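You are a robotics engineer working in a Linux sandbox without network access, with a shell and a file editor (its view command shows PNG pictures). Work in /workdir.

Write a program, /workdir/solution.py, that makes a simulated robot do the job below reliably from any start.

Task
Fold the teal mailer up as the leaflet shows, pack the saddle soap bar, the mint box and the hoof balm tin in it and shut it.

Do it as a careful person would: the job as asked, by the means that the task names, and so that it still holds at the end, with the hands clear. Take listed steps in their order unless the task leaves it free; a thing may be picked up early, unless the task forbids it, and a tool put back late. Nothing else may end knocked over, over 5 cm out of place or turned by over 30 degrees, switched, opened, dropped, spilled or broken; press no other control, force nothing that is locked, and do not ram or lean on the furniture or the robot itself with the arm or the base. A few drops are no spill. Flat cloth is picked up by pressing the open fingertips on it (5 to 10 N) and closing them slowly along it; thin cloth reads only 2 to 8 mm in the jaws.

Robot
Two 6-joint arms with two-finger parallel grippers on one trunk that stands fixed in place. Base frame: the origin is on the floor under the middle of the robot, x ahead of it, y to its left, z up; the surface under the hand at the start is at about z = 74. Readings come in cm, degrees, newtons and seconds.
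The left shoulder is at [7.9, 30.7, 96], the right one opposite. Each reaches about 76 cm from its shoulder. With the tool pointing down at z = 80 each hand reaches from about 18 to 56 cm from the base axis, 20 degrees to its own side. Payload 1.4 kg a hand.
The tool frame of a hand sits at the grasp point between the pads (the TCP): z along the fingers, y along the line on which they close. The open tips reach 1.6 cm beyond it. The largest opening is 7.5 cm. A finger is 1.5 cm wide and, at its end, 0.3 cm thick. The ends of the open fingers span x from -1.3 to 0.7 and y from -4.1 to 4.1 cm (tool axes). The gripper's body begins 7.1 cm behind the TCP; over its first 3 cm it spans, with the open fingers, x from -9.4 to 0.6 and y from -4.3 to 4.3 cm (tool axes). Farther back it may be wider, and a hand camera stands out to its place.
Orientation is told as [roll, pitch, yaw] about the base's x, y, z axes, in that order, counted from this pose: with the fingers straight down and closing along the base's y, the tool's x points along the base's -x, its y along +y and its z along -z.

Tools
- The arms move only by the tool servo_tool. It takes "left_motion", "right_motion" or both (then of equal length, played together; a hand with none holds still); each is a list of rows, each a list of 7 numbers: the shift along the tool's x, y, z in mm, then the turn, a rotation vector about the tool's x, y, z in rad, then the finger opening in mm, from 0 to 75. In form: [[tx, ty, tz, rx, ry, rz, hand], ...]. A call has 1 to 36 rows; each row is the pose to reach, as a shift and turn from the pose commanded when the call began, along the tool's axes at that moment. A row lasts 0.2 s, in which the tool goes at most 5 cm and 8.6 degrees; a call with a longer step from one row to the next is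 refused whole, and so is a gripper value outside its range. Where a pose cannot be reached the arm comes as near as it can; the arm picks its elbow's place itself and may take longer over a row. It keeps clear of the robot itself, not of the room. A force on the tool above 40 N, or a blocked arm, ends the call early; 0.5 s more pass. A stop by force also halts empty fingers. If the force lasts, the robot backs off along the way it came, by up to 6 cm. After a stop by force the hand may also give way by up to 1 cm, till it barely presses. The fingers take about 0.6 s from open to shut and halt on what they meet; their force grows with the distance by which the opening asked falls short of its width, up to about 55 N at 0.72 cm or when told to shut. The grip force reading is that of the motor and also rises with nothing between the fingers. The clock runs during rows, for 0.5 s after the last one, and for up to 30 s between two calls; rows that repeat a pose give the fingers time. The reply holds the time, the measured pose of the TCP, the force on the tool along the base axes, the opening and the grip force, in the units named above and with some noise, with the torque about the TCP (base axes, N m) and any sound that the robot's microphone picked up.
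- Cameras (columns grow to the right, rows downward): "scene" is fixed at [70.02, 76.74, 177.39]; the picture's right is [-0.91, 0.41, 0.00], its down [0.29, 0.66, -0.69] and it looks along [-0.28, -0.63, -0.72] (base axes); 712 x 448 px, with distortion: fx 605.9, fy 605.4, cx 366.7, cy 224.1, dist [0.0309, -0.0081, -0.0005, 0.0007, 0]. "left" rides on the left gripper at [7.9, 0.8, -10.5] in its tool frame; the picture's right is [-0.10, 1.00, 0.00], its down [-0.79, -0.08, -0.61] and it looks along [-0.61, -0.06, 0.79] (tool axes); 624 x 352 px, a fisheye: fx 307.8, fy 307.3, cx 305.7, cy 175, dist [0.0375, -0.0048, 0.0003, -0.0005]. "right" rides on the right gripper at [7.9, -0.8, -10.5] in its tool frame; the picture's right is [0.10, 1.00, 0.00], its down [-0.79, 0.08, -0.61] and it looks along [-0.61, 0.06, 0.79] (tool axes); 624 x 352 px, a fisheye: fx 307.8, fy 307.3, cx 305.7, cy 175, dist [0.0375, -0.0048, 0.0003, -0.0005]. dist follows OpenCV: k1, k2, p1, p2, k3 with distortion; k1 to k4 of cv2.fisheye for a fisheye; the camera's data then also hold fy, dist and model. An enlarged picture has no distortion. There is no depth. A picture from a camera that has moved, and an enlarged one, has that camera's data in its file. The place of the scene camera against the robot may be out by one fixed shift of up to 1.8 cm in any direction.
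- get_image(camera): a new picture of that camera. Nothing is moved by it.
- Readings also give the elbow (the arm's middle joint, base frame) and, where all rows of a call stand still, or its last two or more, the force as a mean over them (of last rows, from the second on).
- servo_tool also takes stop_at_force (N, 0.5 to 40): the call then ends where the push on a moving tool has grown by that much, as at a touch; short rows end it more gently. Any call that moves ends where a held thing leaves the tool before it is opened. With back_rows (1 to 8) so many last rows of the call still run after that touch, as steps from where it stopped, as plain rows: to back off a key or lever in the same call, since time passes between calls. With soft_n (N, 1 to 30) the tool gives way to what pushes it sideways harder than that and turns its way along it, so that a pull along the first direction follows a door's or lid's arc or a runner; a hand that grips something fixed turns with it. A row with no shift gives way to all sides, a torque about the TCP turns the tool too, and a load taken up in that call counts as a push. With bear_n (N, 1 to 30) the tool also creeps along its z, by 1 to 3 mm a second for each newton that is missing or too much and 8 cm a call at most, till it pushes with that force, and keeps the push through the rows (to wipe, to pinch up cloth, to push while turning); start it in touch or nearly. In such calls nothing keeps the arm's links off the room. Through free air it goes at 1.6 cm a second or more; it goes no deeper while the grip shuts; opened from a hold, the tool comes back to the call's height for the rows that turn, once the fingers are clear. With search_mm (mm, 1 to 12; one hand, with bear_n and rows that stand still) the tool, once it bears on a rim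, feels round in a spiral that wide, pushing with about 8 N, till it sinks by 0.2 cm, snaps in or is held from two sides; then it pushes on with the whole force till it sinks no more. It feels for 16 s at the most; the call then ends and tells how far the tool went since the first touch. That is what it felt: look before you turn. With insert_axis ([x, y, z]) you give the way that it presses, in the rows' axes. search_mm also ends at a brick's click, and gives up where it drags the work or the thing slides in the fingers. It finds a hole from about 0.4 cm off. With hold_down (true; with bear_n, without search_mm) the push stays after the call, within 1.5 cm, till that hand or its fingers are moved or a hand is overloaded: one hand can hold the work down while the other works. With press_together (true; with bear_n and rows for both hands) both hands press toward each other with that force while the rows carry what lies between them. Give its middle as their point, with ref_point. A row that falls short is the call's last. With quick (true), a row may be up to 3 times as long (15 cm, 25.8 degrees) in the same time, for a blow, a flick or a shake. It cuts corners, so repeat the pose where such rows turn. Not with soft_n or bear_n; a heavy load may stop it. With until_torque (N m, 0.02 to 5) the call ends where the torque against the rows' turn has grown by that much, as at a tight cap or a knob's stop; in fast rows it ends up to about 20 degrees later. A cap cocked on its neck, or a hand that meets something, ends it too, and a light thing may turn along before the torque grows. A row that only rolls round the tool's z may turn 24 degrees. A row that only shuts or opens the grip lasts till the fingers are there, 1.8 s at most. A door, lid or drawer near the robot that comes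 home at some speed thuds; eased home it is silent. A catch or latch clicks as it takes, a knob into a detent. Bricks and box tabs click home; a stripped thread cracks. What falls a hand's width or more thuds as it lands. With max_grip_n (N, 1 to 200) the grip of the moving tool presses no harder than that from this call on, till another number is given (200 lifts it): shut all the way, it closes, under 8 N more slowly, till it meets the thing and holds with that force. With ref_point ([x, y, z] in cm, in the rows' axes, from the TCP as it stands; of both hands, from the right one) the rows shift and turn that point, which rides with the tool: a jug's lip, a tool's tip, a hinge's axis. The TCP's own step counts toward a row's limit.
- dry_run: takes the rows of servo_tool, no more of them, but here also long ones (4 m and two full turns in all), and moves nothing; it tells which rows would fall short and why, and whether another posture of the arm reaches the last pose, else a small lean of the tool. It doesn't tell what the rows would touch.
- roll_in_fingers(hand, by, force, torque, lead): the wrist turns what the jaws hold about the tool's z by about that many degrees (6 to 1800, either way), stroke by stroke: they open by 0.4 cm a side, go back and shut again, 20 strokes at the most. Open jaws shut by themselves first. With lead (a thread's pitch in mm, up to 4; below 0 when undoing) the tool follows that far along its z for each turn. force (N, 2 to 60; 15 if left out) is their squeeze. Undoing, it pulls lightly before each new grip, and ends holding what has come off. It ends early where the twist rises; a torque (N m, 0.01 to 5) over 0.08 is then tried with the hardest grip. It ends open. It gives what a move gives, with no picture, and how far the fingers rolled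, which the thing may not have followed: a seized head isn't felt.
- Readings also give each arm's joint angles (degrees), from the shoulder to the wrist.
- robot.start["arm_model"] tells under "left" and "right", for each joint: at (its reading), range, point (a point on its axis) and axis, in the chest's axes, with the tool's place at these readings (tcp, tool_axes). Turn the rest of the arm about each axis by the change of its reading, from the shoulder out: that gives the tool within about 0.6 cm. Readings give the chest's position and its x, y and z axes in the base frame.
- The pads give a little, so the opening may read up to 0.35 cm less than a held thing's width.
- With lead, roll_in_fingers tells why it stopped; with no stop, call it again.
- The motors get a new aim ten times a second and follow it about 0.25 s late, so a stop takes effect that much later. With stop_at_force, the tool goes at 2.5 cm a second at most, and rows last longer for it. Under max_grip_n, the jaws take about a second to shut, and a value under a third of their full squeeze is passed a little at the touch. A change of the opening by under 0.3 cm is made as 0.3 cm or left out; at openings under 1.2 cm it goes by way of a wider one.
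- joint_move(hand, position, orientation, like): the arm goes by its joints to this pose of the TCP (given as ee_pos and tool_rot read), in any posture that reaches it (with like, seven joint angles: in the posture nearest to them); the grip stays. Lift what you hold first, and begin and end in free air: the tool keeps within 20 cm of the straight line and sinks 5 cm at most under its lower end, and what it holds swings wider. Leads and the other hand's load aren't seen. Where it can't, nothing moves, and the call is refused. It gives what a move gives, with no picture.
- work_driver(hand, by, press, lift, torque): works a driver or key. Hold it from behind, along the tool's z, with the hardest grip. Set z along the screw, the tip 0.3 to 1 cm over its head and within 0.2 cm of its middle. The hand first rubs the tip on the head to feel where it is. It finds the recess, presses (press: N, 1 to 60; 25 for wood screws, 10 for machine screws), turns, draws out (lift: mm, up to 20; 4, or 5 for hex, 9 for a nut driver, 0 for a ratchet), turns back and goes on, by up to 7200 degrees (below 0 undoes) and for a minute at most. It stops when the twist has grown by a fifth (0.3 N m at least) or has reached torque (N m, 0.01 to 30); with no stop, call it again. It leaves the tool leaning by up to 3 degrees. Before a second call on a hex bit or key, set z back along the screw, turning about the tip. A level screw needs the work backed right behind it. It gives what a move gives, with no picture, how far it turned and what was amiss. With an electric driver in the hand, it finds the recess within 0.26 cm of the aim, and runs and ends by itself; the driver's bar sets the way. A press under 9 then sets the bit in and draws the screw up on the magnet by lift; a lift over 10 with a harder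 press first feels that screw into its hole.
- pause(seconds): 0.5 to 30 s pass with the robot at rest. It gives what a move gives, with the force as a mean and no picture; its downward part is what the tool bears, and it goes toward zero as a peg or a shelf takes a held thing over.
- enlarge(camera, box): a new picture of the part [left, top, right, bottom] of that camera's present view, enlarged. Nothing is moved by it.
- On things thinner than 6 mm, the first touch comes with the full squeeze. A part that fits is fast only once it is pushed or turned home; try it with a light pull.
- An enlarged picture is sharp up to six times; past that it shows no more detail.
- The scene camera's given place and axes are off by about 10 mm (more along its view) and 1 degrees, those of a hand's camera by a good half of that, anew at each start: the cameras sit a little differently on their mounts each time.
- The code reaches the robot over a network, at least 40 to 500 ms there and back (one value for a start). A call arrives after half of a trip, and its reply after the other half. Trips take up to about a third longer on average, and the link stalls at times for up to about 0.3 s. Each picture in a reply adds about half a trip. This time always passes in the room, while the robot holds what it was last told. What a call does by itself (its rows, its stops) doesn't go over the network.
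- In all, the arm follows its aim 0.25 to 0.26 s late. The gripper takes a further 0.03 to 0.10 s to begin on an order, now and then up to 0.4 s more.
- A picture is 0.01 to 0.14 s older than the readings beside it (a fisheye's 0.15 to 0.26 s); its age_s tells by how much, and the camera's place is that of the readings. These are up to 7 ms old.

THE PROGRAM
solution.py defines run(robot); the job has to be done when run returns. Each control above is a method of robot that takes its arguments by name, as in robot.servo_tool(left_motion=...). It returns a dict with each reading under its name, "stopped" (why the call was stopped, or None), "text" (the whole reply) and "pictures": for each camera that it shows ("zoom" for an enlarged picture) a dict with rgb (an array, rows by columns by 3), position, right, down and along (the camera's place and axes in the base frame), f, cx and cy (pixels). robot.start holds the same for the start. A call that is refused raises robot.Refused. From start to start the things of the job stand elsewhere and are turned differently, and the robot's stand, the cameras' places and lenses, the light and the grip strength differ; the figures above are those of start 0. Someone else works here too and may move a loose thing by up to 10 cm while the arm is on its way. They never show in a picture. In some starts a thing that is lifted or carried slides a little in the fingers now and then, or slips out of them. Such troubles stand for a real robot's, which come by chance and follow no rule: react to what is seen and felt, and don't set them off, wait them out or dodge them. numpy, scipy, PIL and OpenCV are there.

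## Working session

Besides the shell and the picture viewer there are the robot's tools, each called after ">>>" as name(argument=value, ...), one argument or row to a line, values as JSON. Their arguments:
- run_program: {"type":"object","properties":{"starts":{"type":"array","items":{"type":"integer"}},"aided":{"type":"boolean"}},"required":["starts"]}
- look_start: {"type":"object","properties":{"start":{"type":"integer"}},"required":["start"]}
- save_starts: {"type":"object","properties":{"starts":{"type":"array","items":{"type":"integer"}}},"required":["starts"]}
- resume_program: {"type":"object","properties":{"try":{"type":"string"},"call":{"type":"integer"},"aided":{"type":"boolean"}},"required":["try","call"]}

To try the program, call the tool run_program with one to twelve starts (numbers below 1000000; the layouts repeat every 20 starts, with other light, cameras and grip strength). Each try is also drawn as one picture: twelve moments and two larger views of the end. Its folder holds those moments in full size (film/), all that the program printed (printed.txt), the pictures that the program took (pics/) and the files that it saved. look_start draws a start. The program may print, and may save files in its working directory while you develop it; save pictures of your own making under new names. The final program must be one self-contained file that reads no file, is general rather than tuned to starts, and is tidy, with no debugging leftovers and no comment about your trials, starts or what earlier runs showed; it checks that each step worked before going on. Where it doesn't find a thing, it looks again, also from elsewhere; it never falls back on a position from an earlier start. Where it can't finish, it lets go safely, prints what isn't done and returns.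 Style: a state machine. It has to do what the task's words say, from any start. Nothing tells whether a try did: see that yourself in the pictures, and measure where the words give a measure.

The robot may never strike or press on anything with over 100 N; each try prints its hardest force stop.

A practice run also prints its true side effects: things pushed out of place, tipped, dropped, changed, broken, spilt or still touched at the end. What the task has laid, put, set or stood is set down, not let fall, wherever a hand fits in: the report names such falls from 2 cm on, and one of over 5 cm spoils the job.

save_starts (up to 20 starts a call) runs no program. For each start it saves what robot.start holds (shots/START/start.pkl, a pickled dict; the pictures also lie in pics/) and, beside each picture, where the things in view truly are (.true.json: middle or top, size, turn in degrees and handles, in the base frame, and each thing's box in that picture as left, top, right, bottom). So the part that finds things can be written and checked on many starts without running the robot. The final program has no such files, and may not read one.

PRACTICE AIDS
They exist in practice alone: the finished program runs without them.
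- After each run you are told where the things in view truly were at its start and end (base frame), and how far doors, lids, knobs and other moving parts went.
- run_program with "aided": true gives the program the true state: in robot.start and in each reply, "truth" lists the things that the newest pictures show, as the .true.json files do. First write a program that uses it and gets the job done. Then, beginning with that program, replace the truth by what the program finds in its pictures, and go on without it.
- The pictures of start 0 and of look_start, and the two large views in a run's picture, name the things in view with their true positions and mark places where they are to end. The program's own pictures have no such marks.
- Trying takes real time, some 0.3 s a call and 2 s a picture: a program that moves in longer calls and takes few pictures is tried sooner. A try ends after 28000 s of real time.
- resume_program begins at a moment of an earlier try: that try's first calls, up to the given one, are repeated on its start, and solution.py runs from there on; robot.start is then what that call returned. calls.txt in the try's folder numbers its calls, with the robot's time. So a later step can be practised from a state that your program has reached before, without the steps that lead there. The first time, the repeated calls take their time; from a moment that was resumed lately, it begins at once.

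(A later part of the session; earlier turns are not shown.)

View /workdir/view/a.png

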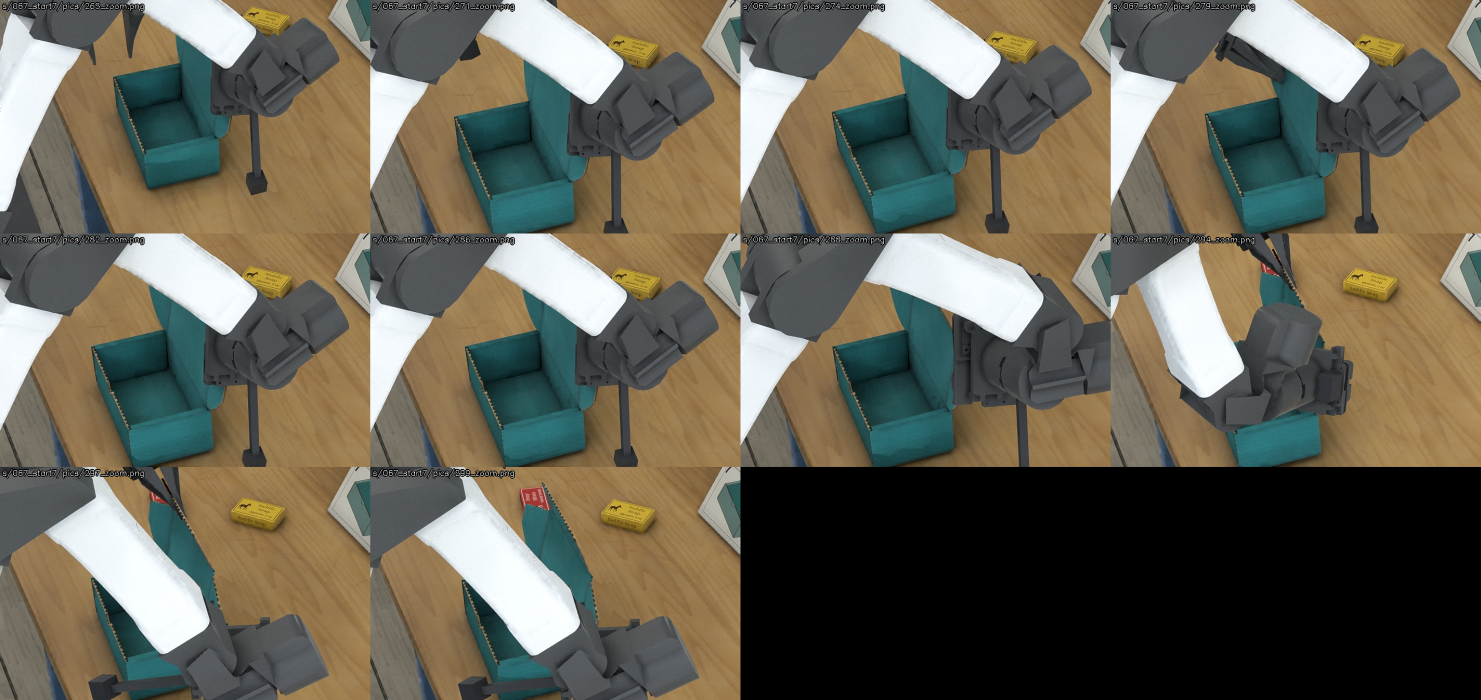

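```bash
cd /workdir; wc -l src/*.py dev/f2.py dev/f1.py; cat src/a_base.py; cat src/c_rig.py
```

```text
  164 src/a_base.py
  274 src/b_model.py
  140 src/c_rig.py
  378 src/d_moves.py
   24 dev/f2.py
   38 dev/f1.py
 1018 total
"""Folds the teal mailer, packs the soap, the mint box and the tin in it and shuts it.

Lengths are in cm, angles in degrees, forces in N. The mailer's frame has its origin on the table
under the middle of the base, X to the right, Y toward the lid and Z up.
"""
import re
from collections import namedtuple

import cv2
import numpy as np
from scipy.optimize import least_squares
from scipy.spatial.transform import Rotation

TABLE = 74.0
HANDS = ('left', 'right')
SIDE = {'left': -1, 'right': 1}
OTHER = {'left': 'right', 'right': 'left'}
EX, EY, EZ = np.eye(3)


class Setback(Exception):
    """A step did not work out; it may be tried again after a new look."""


# ---------------------------------------------------------------- geometry

def vec(*values):
    return np.array(values, float)


def unit(v):
    return np.asarray(v, float) / (np.linalg.norm(v, axis=-1, keepdims=True) + 1e-12)


def sind(angle):
    return np.sin(np.radians(angle))


def cosd(angle):
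    return np.cos(np.radians(angle))


def wrap(angle, period=360):
    return (angle + period / 2) % period - period / 2


def rotvec(v):
    return Rotation.from_rotvec(v, degrees=True).as_matrix()


def logrot(R):
    return Rotation.from_matrix(R).as_rotvec(degrees=True)


def rot(axis, angle):
    return rotvec(np.multiply.outer(angle, axis))


DOWN = np.diag([-1.0, 1.0, -1.0])


def tool(yaw=0.0, lean=(0.0, 0.0)):
    """Attitude in the mailer's frame. At yaw 0 the camera is at the front and the fingers close
    along X; lean tells by how many degrees the tips then point toward X and Y."""
    return rotvec([lean[1], -lean[0], 0]) @ rot(EZ, yaw + 90) @ DOWN


# ---------------------------------------------------------------- arms

JOINT_LOW = vec(-148, -88, 2, -88, 2, -118)
JOINT_HIGH = vec(173, 118, 175, 88, 178, 118)
STIFFNESS = np.radians(vec(80, 80, 80, 10, 10, 10))     # N m per degree
DEAD_BAND = vec(0.38, 1.15, 0.87, 0.85, 0.9, 0.9)       # by so much friction holds a joint back
DROOP = vec(0, 0.1, 0.14, 0.1, 0, 0)
BACKLASH = vec(0.2, 0.12, 0.06, 0.1, 0.1, 0.08)
UPPER_ARM, FOREARM, WRIST_LINK, HAND_LINK = 26.4, vec(24.5, 0, 6), 7.4, vec(4.4, 0, 16.63)
LINK_MASSES = vec(1.3, 1.0, 0.45, 0.4, 0.6)
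FLANGE = np.array([[0, 0, 1.0], [0, 1, 0], [-1, 0, 0]])
TIP = vec(0, 0, 1.6)

Chain = namedtuple('Chain', 'tcp R origins axes')


def arm_base(side):
    return vec(6, -30 * side, 96)


def forward(side, q):
    """The tool's pose and each joint's origin and axis for angles q (..., 6)."""
    q1, q2, q3, q4, q5, q6 = np.moveaxis(np.asarray(q, float), -1, 0)
    R1 = rot(EZ, side * q1)
    R3 = R1 @ rot(EY, q2 + q3 - 90)
    R4 = R3 @ rot(EY, q4)
    R5 = R4 @ rot(EZ, -side * (q5 - 90))
    R = R5 @ rot(EX, side * q6) @ FLANGE
    shoulder = arm_base(side) + 2 * R1[..., 0]
    elbow = shoulder + UPPER_ARM * (R1 @ rot(EY, q2))[..., 2]
    knuckle = elbow + R3 @ FOREARM
    wrist = knuckle + WRIST_LINK * R4[..., 0]
    origins = [shoulder - 2 * R1[..., 0], shoulder, elbow, knuckle, wrist, wrist]
    axes = [side * R1[..., 2], R1[..., 1], R1[..., 1], R1[..., 1], -side * R4[..., 2], side * R5[..., 0]]
    return Chain(wrist + R @ HAND_LINK, R, np.stack(origins, -2), np.stack(axes, -2))


def inverse(side, tcp, R):
    """Joint angles for a pose of the tool, and their least distance from a limit (below 0: out of reach)."""
    wrist = tcp - R @ HAND_LINK - arm_base(side)
    swing = np.degrees(np.arctan2(wrist[1], wrist[0]))
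    pitch, yaw, roll = Rotation.from_matrix(rot(EZ, -swing) @ R @ FLANGE.T).as_euler('YZX', degrees=True)
    out = np.hypot(*wrist[:2]) - 2 - WRIST_LINK * cosd(pitch)
    up = wrist[2] + WRIST_LINK * sind(pitch)
    span, fore = np.hypot(out, up), np.linalg.norm(FOREARM)

    def corner(a, b, c):
        return np.degrees(np.arccos(np.clip((a * a + b * b - c * c) / (2 * a * b), -1, 1)))

    q2 = 90 - np.degrees(np.arctan2(up, out)) - corner(UPPER_ARM, span, fore)
    q3 = 180 - corner(UPPER_ARM, fore, span) + np.degrees(np.arctan2(FOREARM[2], FOREARM[0]))
    q = vec(side * swing, q2, q3, pitch - q2 - q3 + 90, 90 - side * yaw, side * roll)
    return q, min((q - JOINT_LOW).min(), (JOINT_HIGH - q).min(), 4 * (UPPER_ARM + fore - span - 0.5))


def joint_torques(chain, point, force):
    """N m at each joint for a force at a point."""
    return (chain.axes * np.cross(point - chain.origins, force)).sum(-1) / 100


def weight_torques(chain):
    _, shoulder, elbow, knuckle, wrist, _ = chain.origins
    centres = [(shoulder + elbow) / 2, (elbow + knuckle) / 2, knuckle, wrist, wrist + 8 * chain.R[:, 2]]
    return sum(joint_torques(chain, centre, -9.81 * mass * EZ) * (np.arange(6) <= last)
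               for centre, mass, last in zip(centres, LINK_MASSES, (1, 2, 2, 3, 5)))


class Arm:
    """What lies between an arm's readings and its true pose: joint offsets, sag and the camera's seat."""

    PRIOR = np.r_[np.zeros(6), 0, 0.1, 0.3, 0.3, 0.3, 0, np.zeros(6)]
    SPREAD = np.r_[1, 1, 1.5, 3, 3, 3, 1e-3, 0.15, 0.3, 0.5, 0.5, 1e-3, 0.4, 0.4, 0.4, 0.7, 0.7, 0.7]

    def __init__(self, hand, start):
        self.side = SIDE[hand]
        self.errors = self.PRIOR.copy()
        chain, picture = forward(self.side, read_joints(start, hand)), start['pictures'][hand]
        self.seat = chain.R.T @ (picture['position'] - chain.tcp), chain.R.T @ picture_axes(picture)

    def deviation(self, q, lead):
        sag = self.errors[6:12] * weight_torques(forward(self.side, q))
        return self.errors[:6] + sag - BACKLASH * lead / DEAD_BAND

    def camera(self, q_true):
        chain = forward(self.side, q_true)
        position, axes = self.seat[0] + self.errors[12:15], self.seat[1] @ rotvec(self.errors[15:])
        return chain.tcp + chain.R @ position, chain.R @ axes


def read_joints(reply, hand):
    return np.array(reply[hand + '_joint angles'], float)[[0, 1, 3, 4, 5, 6]]


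def picture_axes(picture):
    return Rotation.from_matrix(np.stack([picture[k] for k in ('right', 'down', 'along')], 1)).as_matrix()




# ---------------------------------------------------------------- motion

Pose = namedtuple('Pose', 'tip R gap push at', defaults=(0.0, np.zeros(3), TIP))
Pose.__doc__ = """Place of the point between the fingertips, attitude, opening, and the push on the work
with the point of the tool where it acts."""

ROW_SHIFT, ROW_TURN, ROWS_IN_CALL = 4.8, 8.2, 36


def between(a, b, part):
    R = rotvec(part * logrot(b.R @ a.R.T)) @ a.R
    return Pose(a.tip + part * (b.tip - a.tip), R, *(x + part * (y - x) for x, y in zip(a[2:], b[2:])))


def turn_between(a, b):
    return np.linalg.norm(logrot(a @ b.T))


def read_pose(reply, hand, gap):
    R = Rotation.from_euler('xyz', reply[hand + '_tool_rot'], degrees=True).as_matrix() @ DOWN
    return Pose(vec(*reply[hand + '_ee_pos']), R, gap)


class Hand(Arm):
    """Turns wanted poses and pushes into aims for the soft, sticky joints."""

    def __init__(self, hand, start):
        super().__init__(hand, start)
        self.name = hand
        self.take_over(start, min(start[hand + '_finger_gap'], 7.5))

    def take_over(self, reply, gap):
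        """Goes on from where the arm is read to be, as at the start and after a stop."""
        self.aim, self.lead = read_pose(reply, self.name, gap), np.zeros(6)
        self.pose = self.measured(reply)._replace(gap=gap)
        self.q = self.joints(self.pose)[0]

    def measured(self, reply):
        q = read_joints(reply, self.name)
        chain = forward(self.side, q + self.deviation(q, self.lead))
        return Pose(chain.tcp + chain.R @ TIP, chain.R, reply[self.name + '_finger_gap'])

    def joints(self, pose):
        return inverse(self.side, pose.tip - pose.R @ TIP, pose.R)

    def reaches(self, *poses, margin=6):
        return all(self.joints(pose)[1] >= margin for pose in poses)

    def aim_at(self, pose):
        """The pose of the TCP to ask for, so that the tool takes up this pose and pushes as it tells."""
        q = self.joints(pose)[0]
        self.lead = np.clip(self.lead + 6 * (q - self.q), -DEAD_BAND, DEAD_BAND)
        self.q, self.pose = q, pose
        chain = forward(self.side, q)
        give = joint_torques(chain, chain.tcp + chain.R @ pose.at, pose.push) / STIFFNESS
        q = np.clip(q - self.deviation(q, self.lead) + self.lead - DROOP + give, JOINT_LOW, JOINT_HIGH)
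        return Pose(*forward(self.side, q)[:2], pose.gap)

    def row(self, aim):
        shift, turn = self.aim.R.T @ (aim.tip - self.aim.tip), logrot(self.aim.R.T @ aim.R)
        return [*map(float, np.r_[10 * shift, np.radians(turn), np.clip(10 * aim.gap, 0, 75)])]


class Rig:
    """Both arms and their cameras."""

    def __init__(self, robot):
        self.robot, self.reply = robot, robot.start
        self.hands = {hand: Hand(hand, robot.start) for hand in HANDS}
        self.sounds, self.adrift = [], True

    def move(self, paths, speed=2.5, turn=5.0, rest=0, **options):
        """Takes each hand through its poses, in straight lines and in step with the other hand.
        speed and turn are per row of 0.2 s; rest rows at the end let the arm catch up."""
        legs = max(map(len, paths.values()))
        paths = {hand: [self.hands[hand].pose, *path] + path[-1:] * (legs - len(path)) for hand, path in paths.items()}
        steps = {hand: [] for hand in paths}
        for leg in range(legs):
            ends = {hand: path[leg:leg + 2] for hand, path in paths.items()}
            count = int(np.ceil(max(max(np.linalg.norm(b.tip - a.tip) / speed, turn_between(a.R, b.R) / turn,
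                                        np.linalg.norm(b.push - a.push) / 2.5, abs(b.gap - a.gap) / speed / 2, 0.5)
                                    for a, b in ends.values())))
            for hand, (a, b) in ends.items():
                steps[hand] += [between(a, b, (i + 1) / count) for i in range(count)]
        self.play({hand: poses + poses[-1:] * rest for hand, poses in steps.items()}, **options)

    def play(self, steps, **options):
        if not all(self.hands[hand].reaches(*poses, margin=-1) for hand, poses in steps.items()):
            raise Setback('a pose is out of reach')
        aims = [{hand: self.hands[hand].aim_at(pose) for hand, pose in zip(steps, poses)}
                for poses in zip(*steps.values())]
        while aims:
            aims = self.send(aims, options)

    def send(self, aims, options):
        """Sends as many of the aims as fit into one call and gives those that are still to go."""
        before = {hand: arm.aim for hand, arm in self.hands.items()}
        rows, last = [], before
        for aim in aims:
            count = 1 + int(max(max(np.linalg.norm(pose.tip - last[hand].tip) / ROW_SHIFT,
                                    turn_between(pose.R, last[hand].R) / ROW_TURN) for hand, pose in aim.items()))
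            rows += [{hand: between(last[hand], pose, (i + 1) / count) for hand, pose in aim.items()}
                     for i in range(count)]
            last = aim
        sent = rows[:ROWS_IN_CALL]
        self.note(self.robot.servo_tool(**options, **{hand + '_motion': [self.hands[hand].row(row[hand]) for row in sent]
                                                      for hand in sent[0]}))
        for hand, aim in sent[-1].items():
            self.hands[hand].aim = aim
        trouble = self.reply['stopped'] or ('short by' in self.reply['text'] and 'an arm fell short')
        if not trouble:
            return rows[ROWS_IN_CALL:]
        self.adrift = True
        row = re.search(r'row (\d+)', trouble)
        if row and 'left the tool' in trouble:
            for hand, arm in self.hands.items():
                arm.aim = read_pose(self.reply, hand, arm.aim.gap)
            return [{**before, **aim} for aim in rows[min(int(row[1]), len(sent)) - 1:]]
        for arm in self.hands.values():
            arm.take_over(self.reply, arm.aim.gap)
        raise Setback(trouble)

    def note(self, reply):
        self.reply = reply
        self.sounds += [line for line in reply['text'].splitlines() if 'click' in line.lower()]

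    def wait(self, seconds=0.5):
        self.note(self.robot.pause(seconds=seconds))

    def at(self, hand):
        return self.hands[hand].measured(self.reply)

    def view(self, hand, picture=None):
        picture = picture or self.robot.get_image(camera=hand)['pictures'][hand]
        arm = self.hands[hand]
        R = picture_axes(picture) @ arm.seat[1].T
        q = inverse(arm.side, picture['position'] - R @ arm.seat[0], R)[0]
        return View(hand, picture, q, arm.lead, arm.camera(q + arm.deviation(q, arm.lead)))
```

```bash
cd /workdir; cat src/d_moves.py; cat dev/f2.py; cat dev/g36.py
```

```text
# ---------------------------------------------------------------- strokes

NO_PUSH = np.zeros(3)
OUTER_PAD = vec(0, -3.75, 1.6)
STRADDLE = tool(90, (-30, 0))
SET_TIME = 7        # s for which a crease is held bent, so that it springs back less


def swing(out, up, angle):
    """A flap's direction and its normal, once it is turned by angle from out toward up."""
    return cosd(angle) * out + sind(angle) * up, cosd(angle) * up - sind(angle) * out


def steps(first, last, step):
    return np.linspace(first, last, 1 + int(np.ceil(abs(last - first) / step)))


class Moves:
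    """The strokes that fold the card. Their poses are told in the mailer's frame as for the right hand,
    by the place of the tool's point that does the work, and are mirrored for the left hand."""

    def __init__(self, rig, mailer):
        self.rig, self.mailer = rig, mailer

    def placed(self, hand, pose, mailer=None):
        mailer, side = mailer or self.mailer, SIDE[hand]
        mirror, at = vec(side, 1, 1), pose.at * vec(1, side, 1)
        R = mailer.R @ (mirror[:, None] * pose.R * vec(1, side, 1))
        return Pose(mailer.world(mirror * pose.tip) - R @ (at - TIP), R, pose.gap, mailer.R @ (mirror * pose.push), at)

    def go(self, hand, *poses, brace=False, **options):
        """With brace, the other hand, which holds the card, pushes back as hard as this one pushes."""
        paths = {hand: [self.placed(hand, pose) for pose in poses]}
        if brace:
            held = self.rig.hands[OTHER[hand]].pose
            paths[OTHER[hand]] = [held._replace(push=-pose.push, at=TIP + held.R.T @ (pose.tip - held.tip))
                                  for pose in paths[hand]]
        self.rig.move(paths, **options)

    def where(self, hand):
        pose = self.rig.at(hand)
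        return self.mailer.local(pose.tip + pose.R @ (self.rig.hands[hand].pose.at - TIP)) * vec(SIDE[hand], 1, 1)

    def shut(self, hand):
        """Shuts the jaws where they are and gives the width that they hold."""
        self.rig.move({hand: [self.rig.hands[hand].pose._replace(gap=0)]}, speed=4, rest=3)
        return self.rig.at(hand).gap

    def hold(self, hand, x, y, force=22, above=5, lean=(-38, 0), brace=0.0):
        """Presses the fingertips on card that lies flat; brace is the share that pushes toward the other hand."""
        def pose(z, push=0):
            return Pose(vec(x, y, z), tool(90, lean), 0, -push * vec(brace, 0, 1))

        self.go(hand, pose(above))
        self.go(hand, pose(1.2), pose(0.4), pose(0.4, force), speed=1.2, rest=1)

    def clasp(self, hand, x=5.0, wall=90, force=18):
        """Pinches the front wall, which holds it at that angle, and presses the mailer down by it."""
        R = rot(EX, 90 - wall) @ STRADDLE

        def pose(away, gap, push=0):
            place = vec(x, -HALF_DEPTH, 0) + 1.8 * swing(-EY, EZ, wall)[0]
            return Pose(place - away * R[:, 2], R, gap, -push * EZ)

        self.go(hand, pose(9, 5.5))
        self.go(hand, pose(0, 5.5), pose(0, 2), speed=1.2)
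        self.shut(hand)
        self.go(hand, pose(0, 0, force), rest=1)

    def tilt(self, hand, angle=5):
        """Rolls the clasped mailer toward this hand, so that its far side flap lifts; gives the pose before."""
        before, turn = self.rig.hands[hand].pose, rot(self.mailer.R[:, 1], SIDE[hand] * angle)
        pivot = self.mailer.world(SIDE[hand] * HALF_WIDTH * EX)
        self.rig.move({hand: [before._replace(push=NO_PUSH), Pose(pivot + turn @ (before.tip - pivot), turn @ before.R)]},
                      turn=2, rest=1)
        return before

    def unclasp(self, hand):
        pose = self.rig.hands[hand].pose._replace(push=NO_PUSH)
        free = pose._replace(gap=5)
        self.rig.move({hand: [pose, free, free, free._replace(tip=free.tip - 9 * free.R[:, 2])]}, speed=1.5)

    def let_go(self, hand, rise=5):
        pose = self.rig.hands[hand].pose._replace(push=NO_PUSH)
        self.rig.move({hand: [pose, pose._replace(tip=pose.tip + rise * EZ)]})

    def drag(self, spot, R, gap, goal):
        """Slides the mailer to goal under both hands' fingertips."""
        def poses(z, push=0, mailer=None):
            return {hand: self.placed(hand, Pose(vec(*spot, z), R, gap, -push * EZ), mailer) for hand in HANDS}

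        def run(*stages, **options):
            self.rig.move({hand: [stage[hand] for stage in stages] for hand in HANDS}, **options)

        run(poses(5), rest=1)
        run(poses(1.2), poses(CARD), poses(CARD, 5), speed=1, rest=1)
        start, end = poses(CARD, 5), poses(CARD, 5, goal)
        pull = {hand: 2.5 * unit(end[hand].tip - start[hand].tip) for hand in HANDS}
        run(*({hand: stage[hand]._replace(push=stage[hand].push + pull[hand]) for hand in HANDS}
              for stage in (start, end)), poses(CARD, 3, goal), speed=0.7, turn=2, rest=2)
        self.mailer = goal
        run(poses(CARD), poses(5), speed=1.5)

    def scoop(self, hand, hinge, length, lean, peak, press=10):
        """Presses a pad against a flat flap's cut edge and carries that edge up along its arc."""
        def pose(place, push=NO_PUSH):
            return Pose(place, tool(0, lean), 3.5, push, TIP - 1.75 * EY)

        def arc(angle):
            push = -press * swing(EX, EZ, angle / 2)[0] + min(angle / 6, 1.5) * EZ
            return pose(hinge + length * swing(EX, EZ, angle)[0], push)

        landing = hinge + (length + 0.7) * EX
        self.go(hand, pose(landing + 3 * EZ))
        self.go(hand, pose(landing + EZ), pose(landing + 0.2 * EZ), pose(landing + 0.2 * EZ, -3 * EZ),
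                speed=0.6, rest=2)
        hinge = hinge + self.where(hand)[2] * EZ
        self.go(hand, pose(arc(0).tip, -2 * EX - 3 * EZ), pose(arc(0).tip, -press * EX - 3 * EZ), arc(0), speed=0.3)
        for angle in steps(16, peak + 26, 5):
            self.go(hand, arc(angle), speed=0.3, rest=1)
            out, _, up = self.where(hand) - hinge
            if up > length * sind(peak) or np.hypot(out, up) < length - 2:
                break
        self.go(hand, pose(arc(peak).tip), pose(landing + 0.7 * EX + up * EZ), speed=1)
        return np.hypot(out, up) > length - 2

    def scoop_wing(self, hand):
        return self.scoop(hand, vec(WING_HINGE, 17.2, 0), WING_END - WING_HINGE, (-10, 15), 24)

    @staticmethod
    def shovel(hinge, angle, push=0.0, x=6.8):
        """The lower pad under the lid, which is raised by angle about the crease at Y = hinge."""
        along, normal = swing(EY, EZ, angle)
        R = rot(EX, angle / 2) @ rot(EZ, -12) @ tool(0, (-70 - min(angle / 6, 5), 0))
        return Pose(vec(x, hinge, 0.3) + (13.3 - hinge) * along, R, 7.5, push * normal, OUTER_PAD)

    def slide_under_lid(self, hand):
        start, end = self.shovel(0, 0, x=14.5), self.shovel(0, 0, x=6.5)
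        self.go(hand, Pose(vec(18, 13, 6), tool(0, (-35, 15)), 7.5), start._replace(tip=start.tip + vec(1, 0, 4)))
        self.go(hand, start, start._replace(push=-EZ), speed=1, rest=1)
        self.go(hand, end._replace(push=-EZ - 2 * EX), speed=0.7, rest=1)

    def tip_base(self, hand):
        """With the front wall held down, raises all the rest and so breaks the front crease."""
        self.go(hand, *(self.shovel(-HALF_DEPTH, angle, min(angle / 4, 2)) for angle in steps(0, 56, 4)),
                speed=1.4, rest=2)
        self.go(hand, *(self.shovel(-HALF_DEPTH, angle) for angle in steps(56, 0, 7)), speed=2.4)

    def raise_back_wall(self, hand):
        self.go(hand, *(self.shovel(HALF_DEPTH, angle, min(angle / 2, 3.5)) for angle in steps(0, 76, 5)),
                speed=0.8, rest=2)

    def bend_back_wall(self, hand, press=15):
        """Takes the raised lid in the jaws and carries it forward and down, upright as it is. That sets the
        back wall upright and leaves the lid leaning back, out of the way."""
        def pose(wall, lid, gap, push=NO_PUSH, away=0.0):
            R = rot(EX, lid - 90) @ tool(90, (-64, 0))
            foot, up = vec(6.8, HALF_DEPTH, CARD / 2), swing(EY, EZ, wall)[0]
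            tip = foot + HEIGHT * up + 3.7 * swing(EY, EZ, lid)[0] + max(gap - CARD, 0) / 2 * R[:, 1] - away * R[:, 2]
            return Pose(foot + 4 * up, R, gap, push, TIP + R.T @ (foot + 4 * up - tip))

        def carry(wall, force):
            return pose(wall, 75, 0, force * swing(EY, EZ, wall + 15)[1])

        self.go(hand, pose(82, 82, 7.5, -EY), pose(82, 82, 2, -EY), speed=1.2, rest=1)
        self.shut(hand)
        self.go(hand, *(carry(wall, 7) for wall in steps(95, 140, 7)), carry(148, press), speed=0.5, rest=1)
        self.rig.wait(SET_TIME)
        self.go(hand, *(carry(wall, 0) for wall in steps(145, 100, 15)), speed=1)
        self.go(hand, pose(100, 75, 1)._replace(gap=7.5), rest=1)
        self.go(hand, pose(100, 82, 1, away=9)._replace(gap=7.5), speed=2)

    def right_back_wall(self, hand):
        """Pushes the back wall upright again after the ears have tipped it out."""
        def pose(angle, push=0.0, away=0.0):
            along, normal = swing(EY, EZ, angle)
            place = vec(7.5 + away, HALF_DEPTH, CARD / 2) + 4 * along - 0.8 * normal
            return Pose(place, tool(0, (-70, 0)), 0, push * normal)

        start = self.mailer['back'] - 15
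        self.go(hand, pose(start, 0, 9), pose(start))
        self.go(hand, pose(85, 1), pose(99, 2), speed=0.8, rest=2)
        self.go(hand, pose(70), pose(70, 0, 9), speed=1.5)

    def bend_front_wall(self, hand, press=12):
        """Takes the raised edge on the finger's side, then bends the wall over with the tip till it has set."""
        hinge, rest = vec(3, -HALF_DEPTH, CARD / 2), min(self.mailer['front'], 70)

        def pose(angle, push=5.2):
            along, normal = swing(-EY, EZ, angle)
            if angle < 80:
                place, push = hinge + (FRONT_END - HALF_DEPTH) * along - vec(0, 0.65, 2), 0.6 * push * EY
            else:
                place = hinge + 4.6 * along - np.interp(angle, (100, 150), (0.5, 0.25)) * normal
                push = push * swing(-EY, EZ, angle - 10)[1]
            return Pose(np.maximum(place, vec(-99, -99, 0.3)), tool(90, (-38, 8)), 0, push)

        first, last = pose(rest, 0), pose(72, 0)
        self.go(hand, first._replace(tip=first.tip + vec(0, -1.2, 3)), first._replace(tip=first.tip - 1.2 * EY),
                speed=1.2, rest=1)
        self.go(hand, first, *map(pose, steps(rest, 140, 6)), speed=0.7, rest=2)
        self.go(hand, pose(149, press), speed=0.7)
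        self.rig.wait(SET_TIME)
        self.go(hand, *(pose(angle, 0) for angle in steps(146, 72, 12)), last._replace(tip=last.tip + 6 * EZ),
                speed=1.2)

    def right_front_wall(self, hand):
        """Pushes the front wall upright again after the ears have tipped it out."""
        def pose(angle, push=0.0, away=0.0):
            along, normal = swing(-EY, EZ, angle)
            place = vec(7.8 + away, -HALF_DEPTH, CARD / 2) + 4 * along - 1.1 * normal
            return Pose(place, tool(0, (-61, 0)), 0, push * normal)

        start = self.mailer['front'] - 15
        self.go(hand, pose(start, 0, 6), pose(start))
        self.go(hand, pose(80, 0.5), pose(100, 2), speed=0.8, rest=2)
        self.go(hand, pose(70), pose(70, 0, 9), speed=1.5)

    def fold_ear(self, hand, wall):
        """Circles the ear's hinge with the fingertip, low down, where the push tips the wall least."""
        back = 1 if wall == 'back' else -1
        up, inward = swing(back * EY, EZ, self.mailer[wall])
        hinge = vec(EAR_HINGE, back * HALF_DEPTH, CARD / 2) + 2.0 * up
        rest = min(self.mailer[f'{hand} {wall} ear'], 40)

        def pose(angle, push=0.0, away=0.0):
            along, normal = swing(EX, inward, angle)
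            R = rot(EZ, -np.interp(angle, (40, 130), (0, 20 + 20 * back))) @ tool(0, (-61, 0))
            return Pose(hinge + 3.2 * along - 0.6 * normal - away * R[:, 2], R, 0, push * normal)

        behind = pose(rest - 35)
        behind = behind._replace(tip=behind.tip + min(rest, 0) / 25 * inward)
        self.go(hand, behind._replace(tip=behind.tip - 7 * behind.R[:, 2]))
        self.go(hand, behind, speed=1.5, rest=1)
        self.go(hand, *(pose(angle, 1.6) for angle in steps(rest - 10, 160 + 8 * back, 12)), speed=0.8)
        self.rig.wait(SET_TIME / 2)
        self.go(hand, *map(pose, steps(150, 65, 20)), pose(65, 0, 8), speed=1.5)

    @staticmethod
    def side_wall(outer, inner, reach):
        """The point on the inner wall's underside at reach from its hinge, and the way into the card there,
        with the outer wall at the angle outer and the inner one at the angle inner to the table."""
        along, normal = swing(EX, EZ, inner)
        corner = (vec(HALF_WIDTH, 0, CARD / 2) + (TOP_HINGE - HALF_WIDTH) * swing(EX, EZ, outer)[0]
                  + (INNER_HINGE - TOP_HINGE) * swing(EX, EZ, max(0.72 * outer + 0.28 * inner, min(inner - 50, 180)))[0])
        return corner + reach * along - CARD / 2 * normal, normal

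    def raise_side(self, hand):
        """Slides the lower finger under the side flap while the other hand tilts the mailer, and stands it up."""
        def pose(outer, inner, push=0.0, away=0.0):
            place, normal = self.side_wall(outer, inner, 2.5)
            R = rot(EY, 68) @ tool(0, (0, 20))
            return Pose(np.maximum(place + vec(away, 0, 0), vec(-99, -99, 0.5)), R, 7.5, push * normal, OUTER_PAD)

        start = pose(0, 0, away=5)
        self.go(hand, start._replace(tip=start.tip + 4 * EZ))
        self.go(hand, start, speed=1.2)
        level = self.tilt(OTHER[hand])
        self.go(hand, pose(0, 0), speed=1, rest=1)
        self.rig.move({OTHER[hand]: [level._replace(push=NO_PUSH), level]})
        self.go(hand, *(pose(angle, 1.1 * angle, min(angle / 10, 1.2)) for angle in steps(5, 90, 8)), speed=1.1, rest=2)
        self.go(hand, pose(90, 120, 1.5), speed=1.1, rest=2)
        self.go(hand, pose(90, 100), pose(70, 80), pose(45, 55), pose(45, 55, away=5), speed=2)

    def roll_side(self, hand):
        """One fingertip leads the inner wall over and down while the other holds the outer wall up."""
        def pose(outer, inner, load=1.0, away=0.0):
            place = self.side_wall(outer, inner, np.interp(inner, (130, 170, 215, 240), (2.2, 1.5, 1.5, 2.3)))[0]
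            lean = min((270 - inner) / 2, 60)
            gap = (HALF_WIDTH + CARD / 2 - place[0]) / cosd(lean) if inner >= 150 else 3.4
            push = vec(np.interp(inner, (85, 115, 150, 180), (-1.3, -3.3, -1.8, 0.7)), 0,
                       np.interp(inner, (100, 120, 155, 225, 245), (0, -1.7, -5.5, -6, 0)))
            return Pose(place + away * EX, rot(EY, lean) @ tool(0, (0, 20)), gap, load * push, TIP + gap / 2 * EY)

        self.go(hand, pose(48, 60, 0, 4), rest=1)
        self.go(hand, pose(48, 60, 0), pose(70, 85), pose(89, 110), speed=1.2, rest=2)
        self.go(hand, *(pose(90, inner) for inner in steps(118, 235, 8)), speed=0.6, turn=4, rest=1)
        return self.where(hand)[0] < EAR_HINGE - 0.6

    def pinch_side(self, inner, lean, reach=4.6, squeeze=0.0, press=0.0):
        """The side wall between the fingers, with the inner fingertip low and the outer finger on its ridge."""
        place, across = self.side_wall(90, inner, reach)[0], swing(EX, EZ, lean)[0]
        ridge = vec(HALF_WIDTH + CARD / 2, 0, HEIGHT + CARD / 2)
        gap = max((ridge - place) @ across, (ridge - place)[0] / cosd(lean))
        return Pose(place + gap / 2 * across, rot(EY, -lean) @ tool(0, (0, 20)), gap - squeeze, -press * EZ)

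    def lock_side(self, hand, lean=16):
        """Lifts the inner wall's tab along the floor as the jaws close, then draws it down into its slot.
        Tells whether it clicked; the hand stays, and holds the mailer by this wall."""
        clicks = len(self.rig.sounds)
        self.go(hand, self.pinch_side(238, -8, 3), self.pinch_side(240, 5, 4), self.pinch_side(243, lean),
                speed=0.6, turn=4, rest=1)
        self.go(hand, self.pinch_side(250, lean), *(self.pinch_side(inner, lean, squeeze=0.2, press=3) for inner in (258, 270)),
                speed=0.4, rest=2)
        self.go(hand, self.pinch_side(270, 0, squeeze=0.2, press=11), turn=3, rest=4)
        return len(self.rig.sounds) > clicks

    def press_ridge(self, hand, force=22):
        """Presses a rolled side wall down from above, so that its tab clicks home."""
        def pose(z, gap=0, push=0):
            return Pose(vec(EAR_HINGE - 0.15, 0, z), tool(0, (0, 10)), gap, -push * EZ)

        self.go(hand, pose(9), rest=1)
        self.go(hand, pose(7.2), pose(6.6), pose(6.6, push=force), speed=0.8, rest=3)
        self.go(hand, pose(6.6), pose(10), speed=1.5)

    def on_lid(self, x, reach, ahead=0.0):
        """The point at reach from the lid's hinge and so far ahead of its inner face."""
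        up, inward = swing(EY, EZ, self.mailer['back'] + self.mailer['lid'])
        hinge = vec(x, HALF_DEPTH, CARD / 2) + HEIGHT * swing(EY, EZ, self.mailer['back'])[0]
        return hinge + reach * up + ahead * inward

    def lid_turn(self, more=0.0):
        """The turn from an upright lid to the lid as it leans."""
        return rot(EX, self.mailer['back'] + self.mailer['lid'] - 90 + more)

    def clasp_lid(self, hand, slope=80):
        """Takes the open lid between the fingers from the side, stands it up to slope and pinches it."""
        def pose(angle, gap, ahead=0.0, push=0.0, away=0.0):
            R = rot(EX, max(angle, slope) - 90) @ tool(90, (-66, 0))
            along, normal = swing(EY, EZ, angle)
            return Pose(self.on_lid(6.6, 0) + 5.2 * along + ahead * normal - away * R[:, 2], R, gap, push * normal)

        start = min(self.mailer['back'] + self.mailer['lid'], slope)
        self.go(hand, pose(start, 7.5, away=10))
        self.go(hand, pose(start, 7.5), speed=1.5)
        self.go(hand, *(pose(angle, 4, 1.8, 2.5) for angle in steps(start, slope + 18, 8)), pose(slope, 2), speed=1)
        self.mailer = self.mailer.but({'lid': slope - self.mailer['back']})
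        return self.shut(hand)

    def fold_tuck(self, hand, peak=165):
        """Circles the tuck flap's hinge with the fingertip while the other hand holds the lid."""
        hinge, slope = self.on_lid(5.3, TUCK_HINGE - LID_HINGE), self.mailer['back'] + self.mailer['lid']

        def pose(angle, push=0.0, away=0.0):
            along, normal = swing(EY, EZ, slope + angle)
            R = rot(EX, np.interp(angle, (0, 160), (15, 55))) @ tool(0, (np.interp(angle, (60, 160), (-68, -55)), 0))
            place = hinge + 4.4 * along - np.interp(angle, (90, 160), (0.75, 0.4)) * normal
            return Pose(place - away * R[:, 2], R, 0, push * normal)

        rest = min(self.mailer['tuck'], 60)
        self.go(hand, pose(rest - 30, away=7))
        self.go(hand, pose(rest - 30), speed=1.5, rest=1)
        self.go(hand, *(pose(angle, 3.6) for angle in steps(rest - 5, peak, 10)), speed=0.8, brace=True)
        self.rig.wait(SET_TIME)
        self.go(hand, *map(pose, steps(peak - 5, 70, 20)), pose(70, 0, 11), speed=1.5, brace=True)

    def clasp_tuck(self, hand):
        """Pinches the folded tuck flap from the front."""
        slope = self.mailer['back'] + self.mailer['lid'] + self.mailer['tuck']
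        R = rot(EX, min(slope, 160) - 90) @ tool(90, (-60, 0))

        def pose(away, gap):
            place = self.on_lid(1.0, TUCK_HINGE - LID_HINGE) + 3.0 * swing(EY, EZ, slope)[0]
            return Pose(place - away * R[:, 2], R, gap)

        self.go(hand, pose(7.5, 4.5))
        self.go(hand, pose(0, 4.5), pose(0, 2), speed=1.2)
        return self.shut(hand)

    def fold_wing(self, hand, peak=160):
        """Circles the wing's hinge with the fingertip while the other hand holds the lid."""
        turn = self.lid_turn()

        def pose(angle, push=0.0, away=0.0):
            along, normal = swing(EX, -turn[:, 1], angle)
            R = rot(turn[:, 2], -np.interp(angle, (40, 130), (8, 42))) @ tool(0, (-72, 0))
            place = self.on_lid(WING_HINGE, 5.4) + 4 * along - 0.65 * normal
            return Pose(place - away * R[:, 2], R, 0, push * normal)

        rest = min(self.mailer[f'{hand} wing'], 50)
        self.go(hand, pose(rest - 30, away=7))
        self.go(hand, pose(rest - 30), speed=1.5, rest=1)
        self.go(hand, *(pose(angle, 2.4) for angle in steps(rest - 10, peak, 10)), speed=0.8, brace=True)
        self.rig.wait(SET_TIME / 2)
        self.go(hand, *map(pose, steps(peak - 10, 65, 20)), pose(65, 0, 8), speed=1.5, brace=True)
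def standby(): return Pose(vec(25,-6,18),tool(),0.)
class X(Moves):
    """experiment context: the mailer is followed by truth plus the calibration's offset"""
    def __init__(s,robot):
        rig,more=restore(robot); super().__init__(rig,Mailer(more['m'])); s.spy=rig.robot; t=s.spy.mailer(); s.trace=None
        s.off=more.get('off') or {k:s.mailer[k]-t[k] for k in ('x','y','yaw')}
    def look(s,tag='',assume=None,**kw):
        t=s.spy.snap(tag,**kw)
        if globals().get('DRY'): s.mailer=s.mailer.but(assume or {}); CARDS['m']=s.mailer
        else: s.mailer=s.mailer.but({**(assume or {}),**{SHORT[n[12:]]:t[SHORT[n[12:]]] for n in s.spy.new if n[12:] in SHORT},**{k:t[k]+s.off[k] for k in s.off}})
    def go(s,hand,*poses,**o):
        super().go(hand,*poses,**o)
        if s.trace is not None and (np.abs(poses[-1].push).max()>0 or s.trace.get('all')):
            s.spy.snap(f'{hand[0]}{s.where(hand).round(1)} e{(s.where(hand)-poses[-1].tip).round(1)} g{s.rig.at(hand).gap:.2f}/{s.rig.reply.get(hand+"_finger_force",0):.0f}',**{k:v for k,v in s.trace.items() if k not in('all','tip')})
            if s.trace.get('tip'): tipzoom(s,hand,s.trace['tip']); print('#tip')
    def save(s,name): save(name,s.rig,m=s.mailer.values,off=s.off)
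def tipzoom(x,h,half=30):
    a=x.rig.hands[h]; p=a.seat[1].T@(a.pose.at-a.seat[0]); off=np.hypot(*p[:2]); u,v=vec(306,175)+308*p[:2]/off*np.arctan2(off,p[2])
    x.spy.enlarge(camera=h,box=[int(u-half*1.5),int(v-half),int(u+half*1.5),int(v+half)])
def wrench(x,h,about=None):
    a=x.rig.hands[h]; q=read_joints(x.rig.reply,h); qa=inverse(a.side,a.aim.tip,a.aim.R)[0]; d=qa-q+DROOP; tq=STIFFNESS*(d-a.lead); c=forward(a.side,q)
    p=c.tcp+c.R@TIP if about is None else x.mailer.world(about)
    J=np.c_[np.cross(c.axes,p-c.origins)/100,c.axes]; w=np.linalg.solve(J,tq)
    return f"F{(w[:3]@x.mailer.R).round(1)} M{(100*w[3:]@x.mailer.R).round(0)}"
@logged
def run(robot):
    x=X(robot); tr=dict(at=(0,5,10),half=15); x.look()
    x.go('left',Pose(vec(20,2,20),tool(30,(-55,0)),0))
    x.trace=tr; x.fold_tuck('left'); x.look('tuck',{'tuck':97},**tr)
    x.fold_wing('left'); x.look('wing',{'left wing':93},**tr); x.trace=None
    print(x.clasp_tuck('left')); x.look('tuck held',**tr); x.unclasp('right'); x.look('swap',**tr); x.save('swap')
    x.go('right',Pose(vec(24,7,15),tool(45,(-66,10)),0))
    x.trace=tr; x.fold_wing('right'); x.look('wing',{'right wing':93},**tr); x.unclasp('left'); x.look('free',**tr); x.save('flaps')
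```

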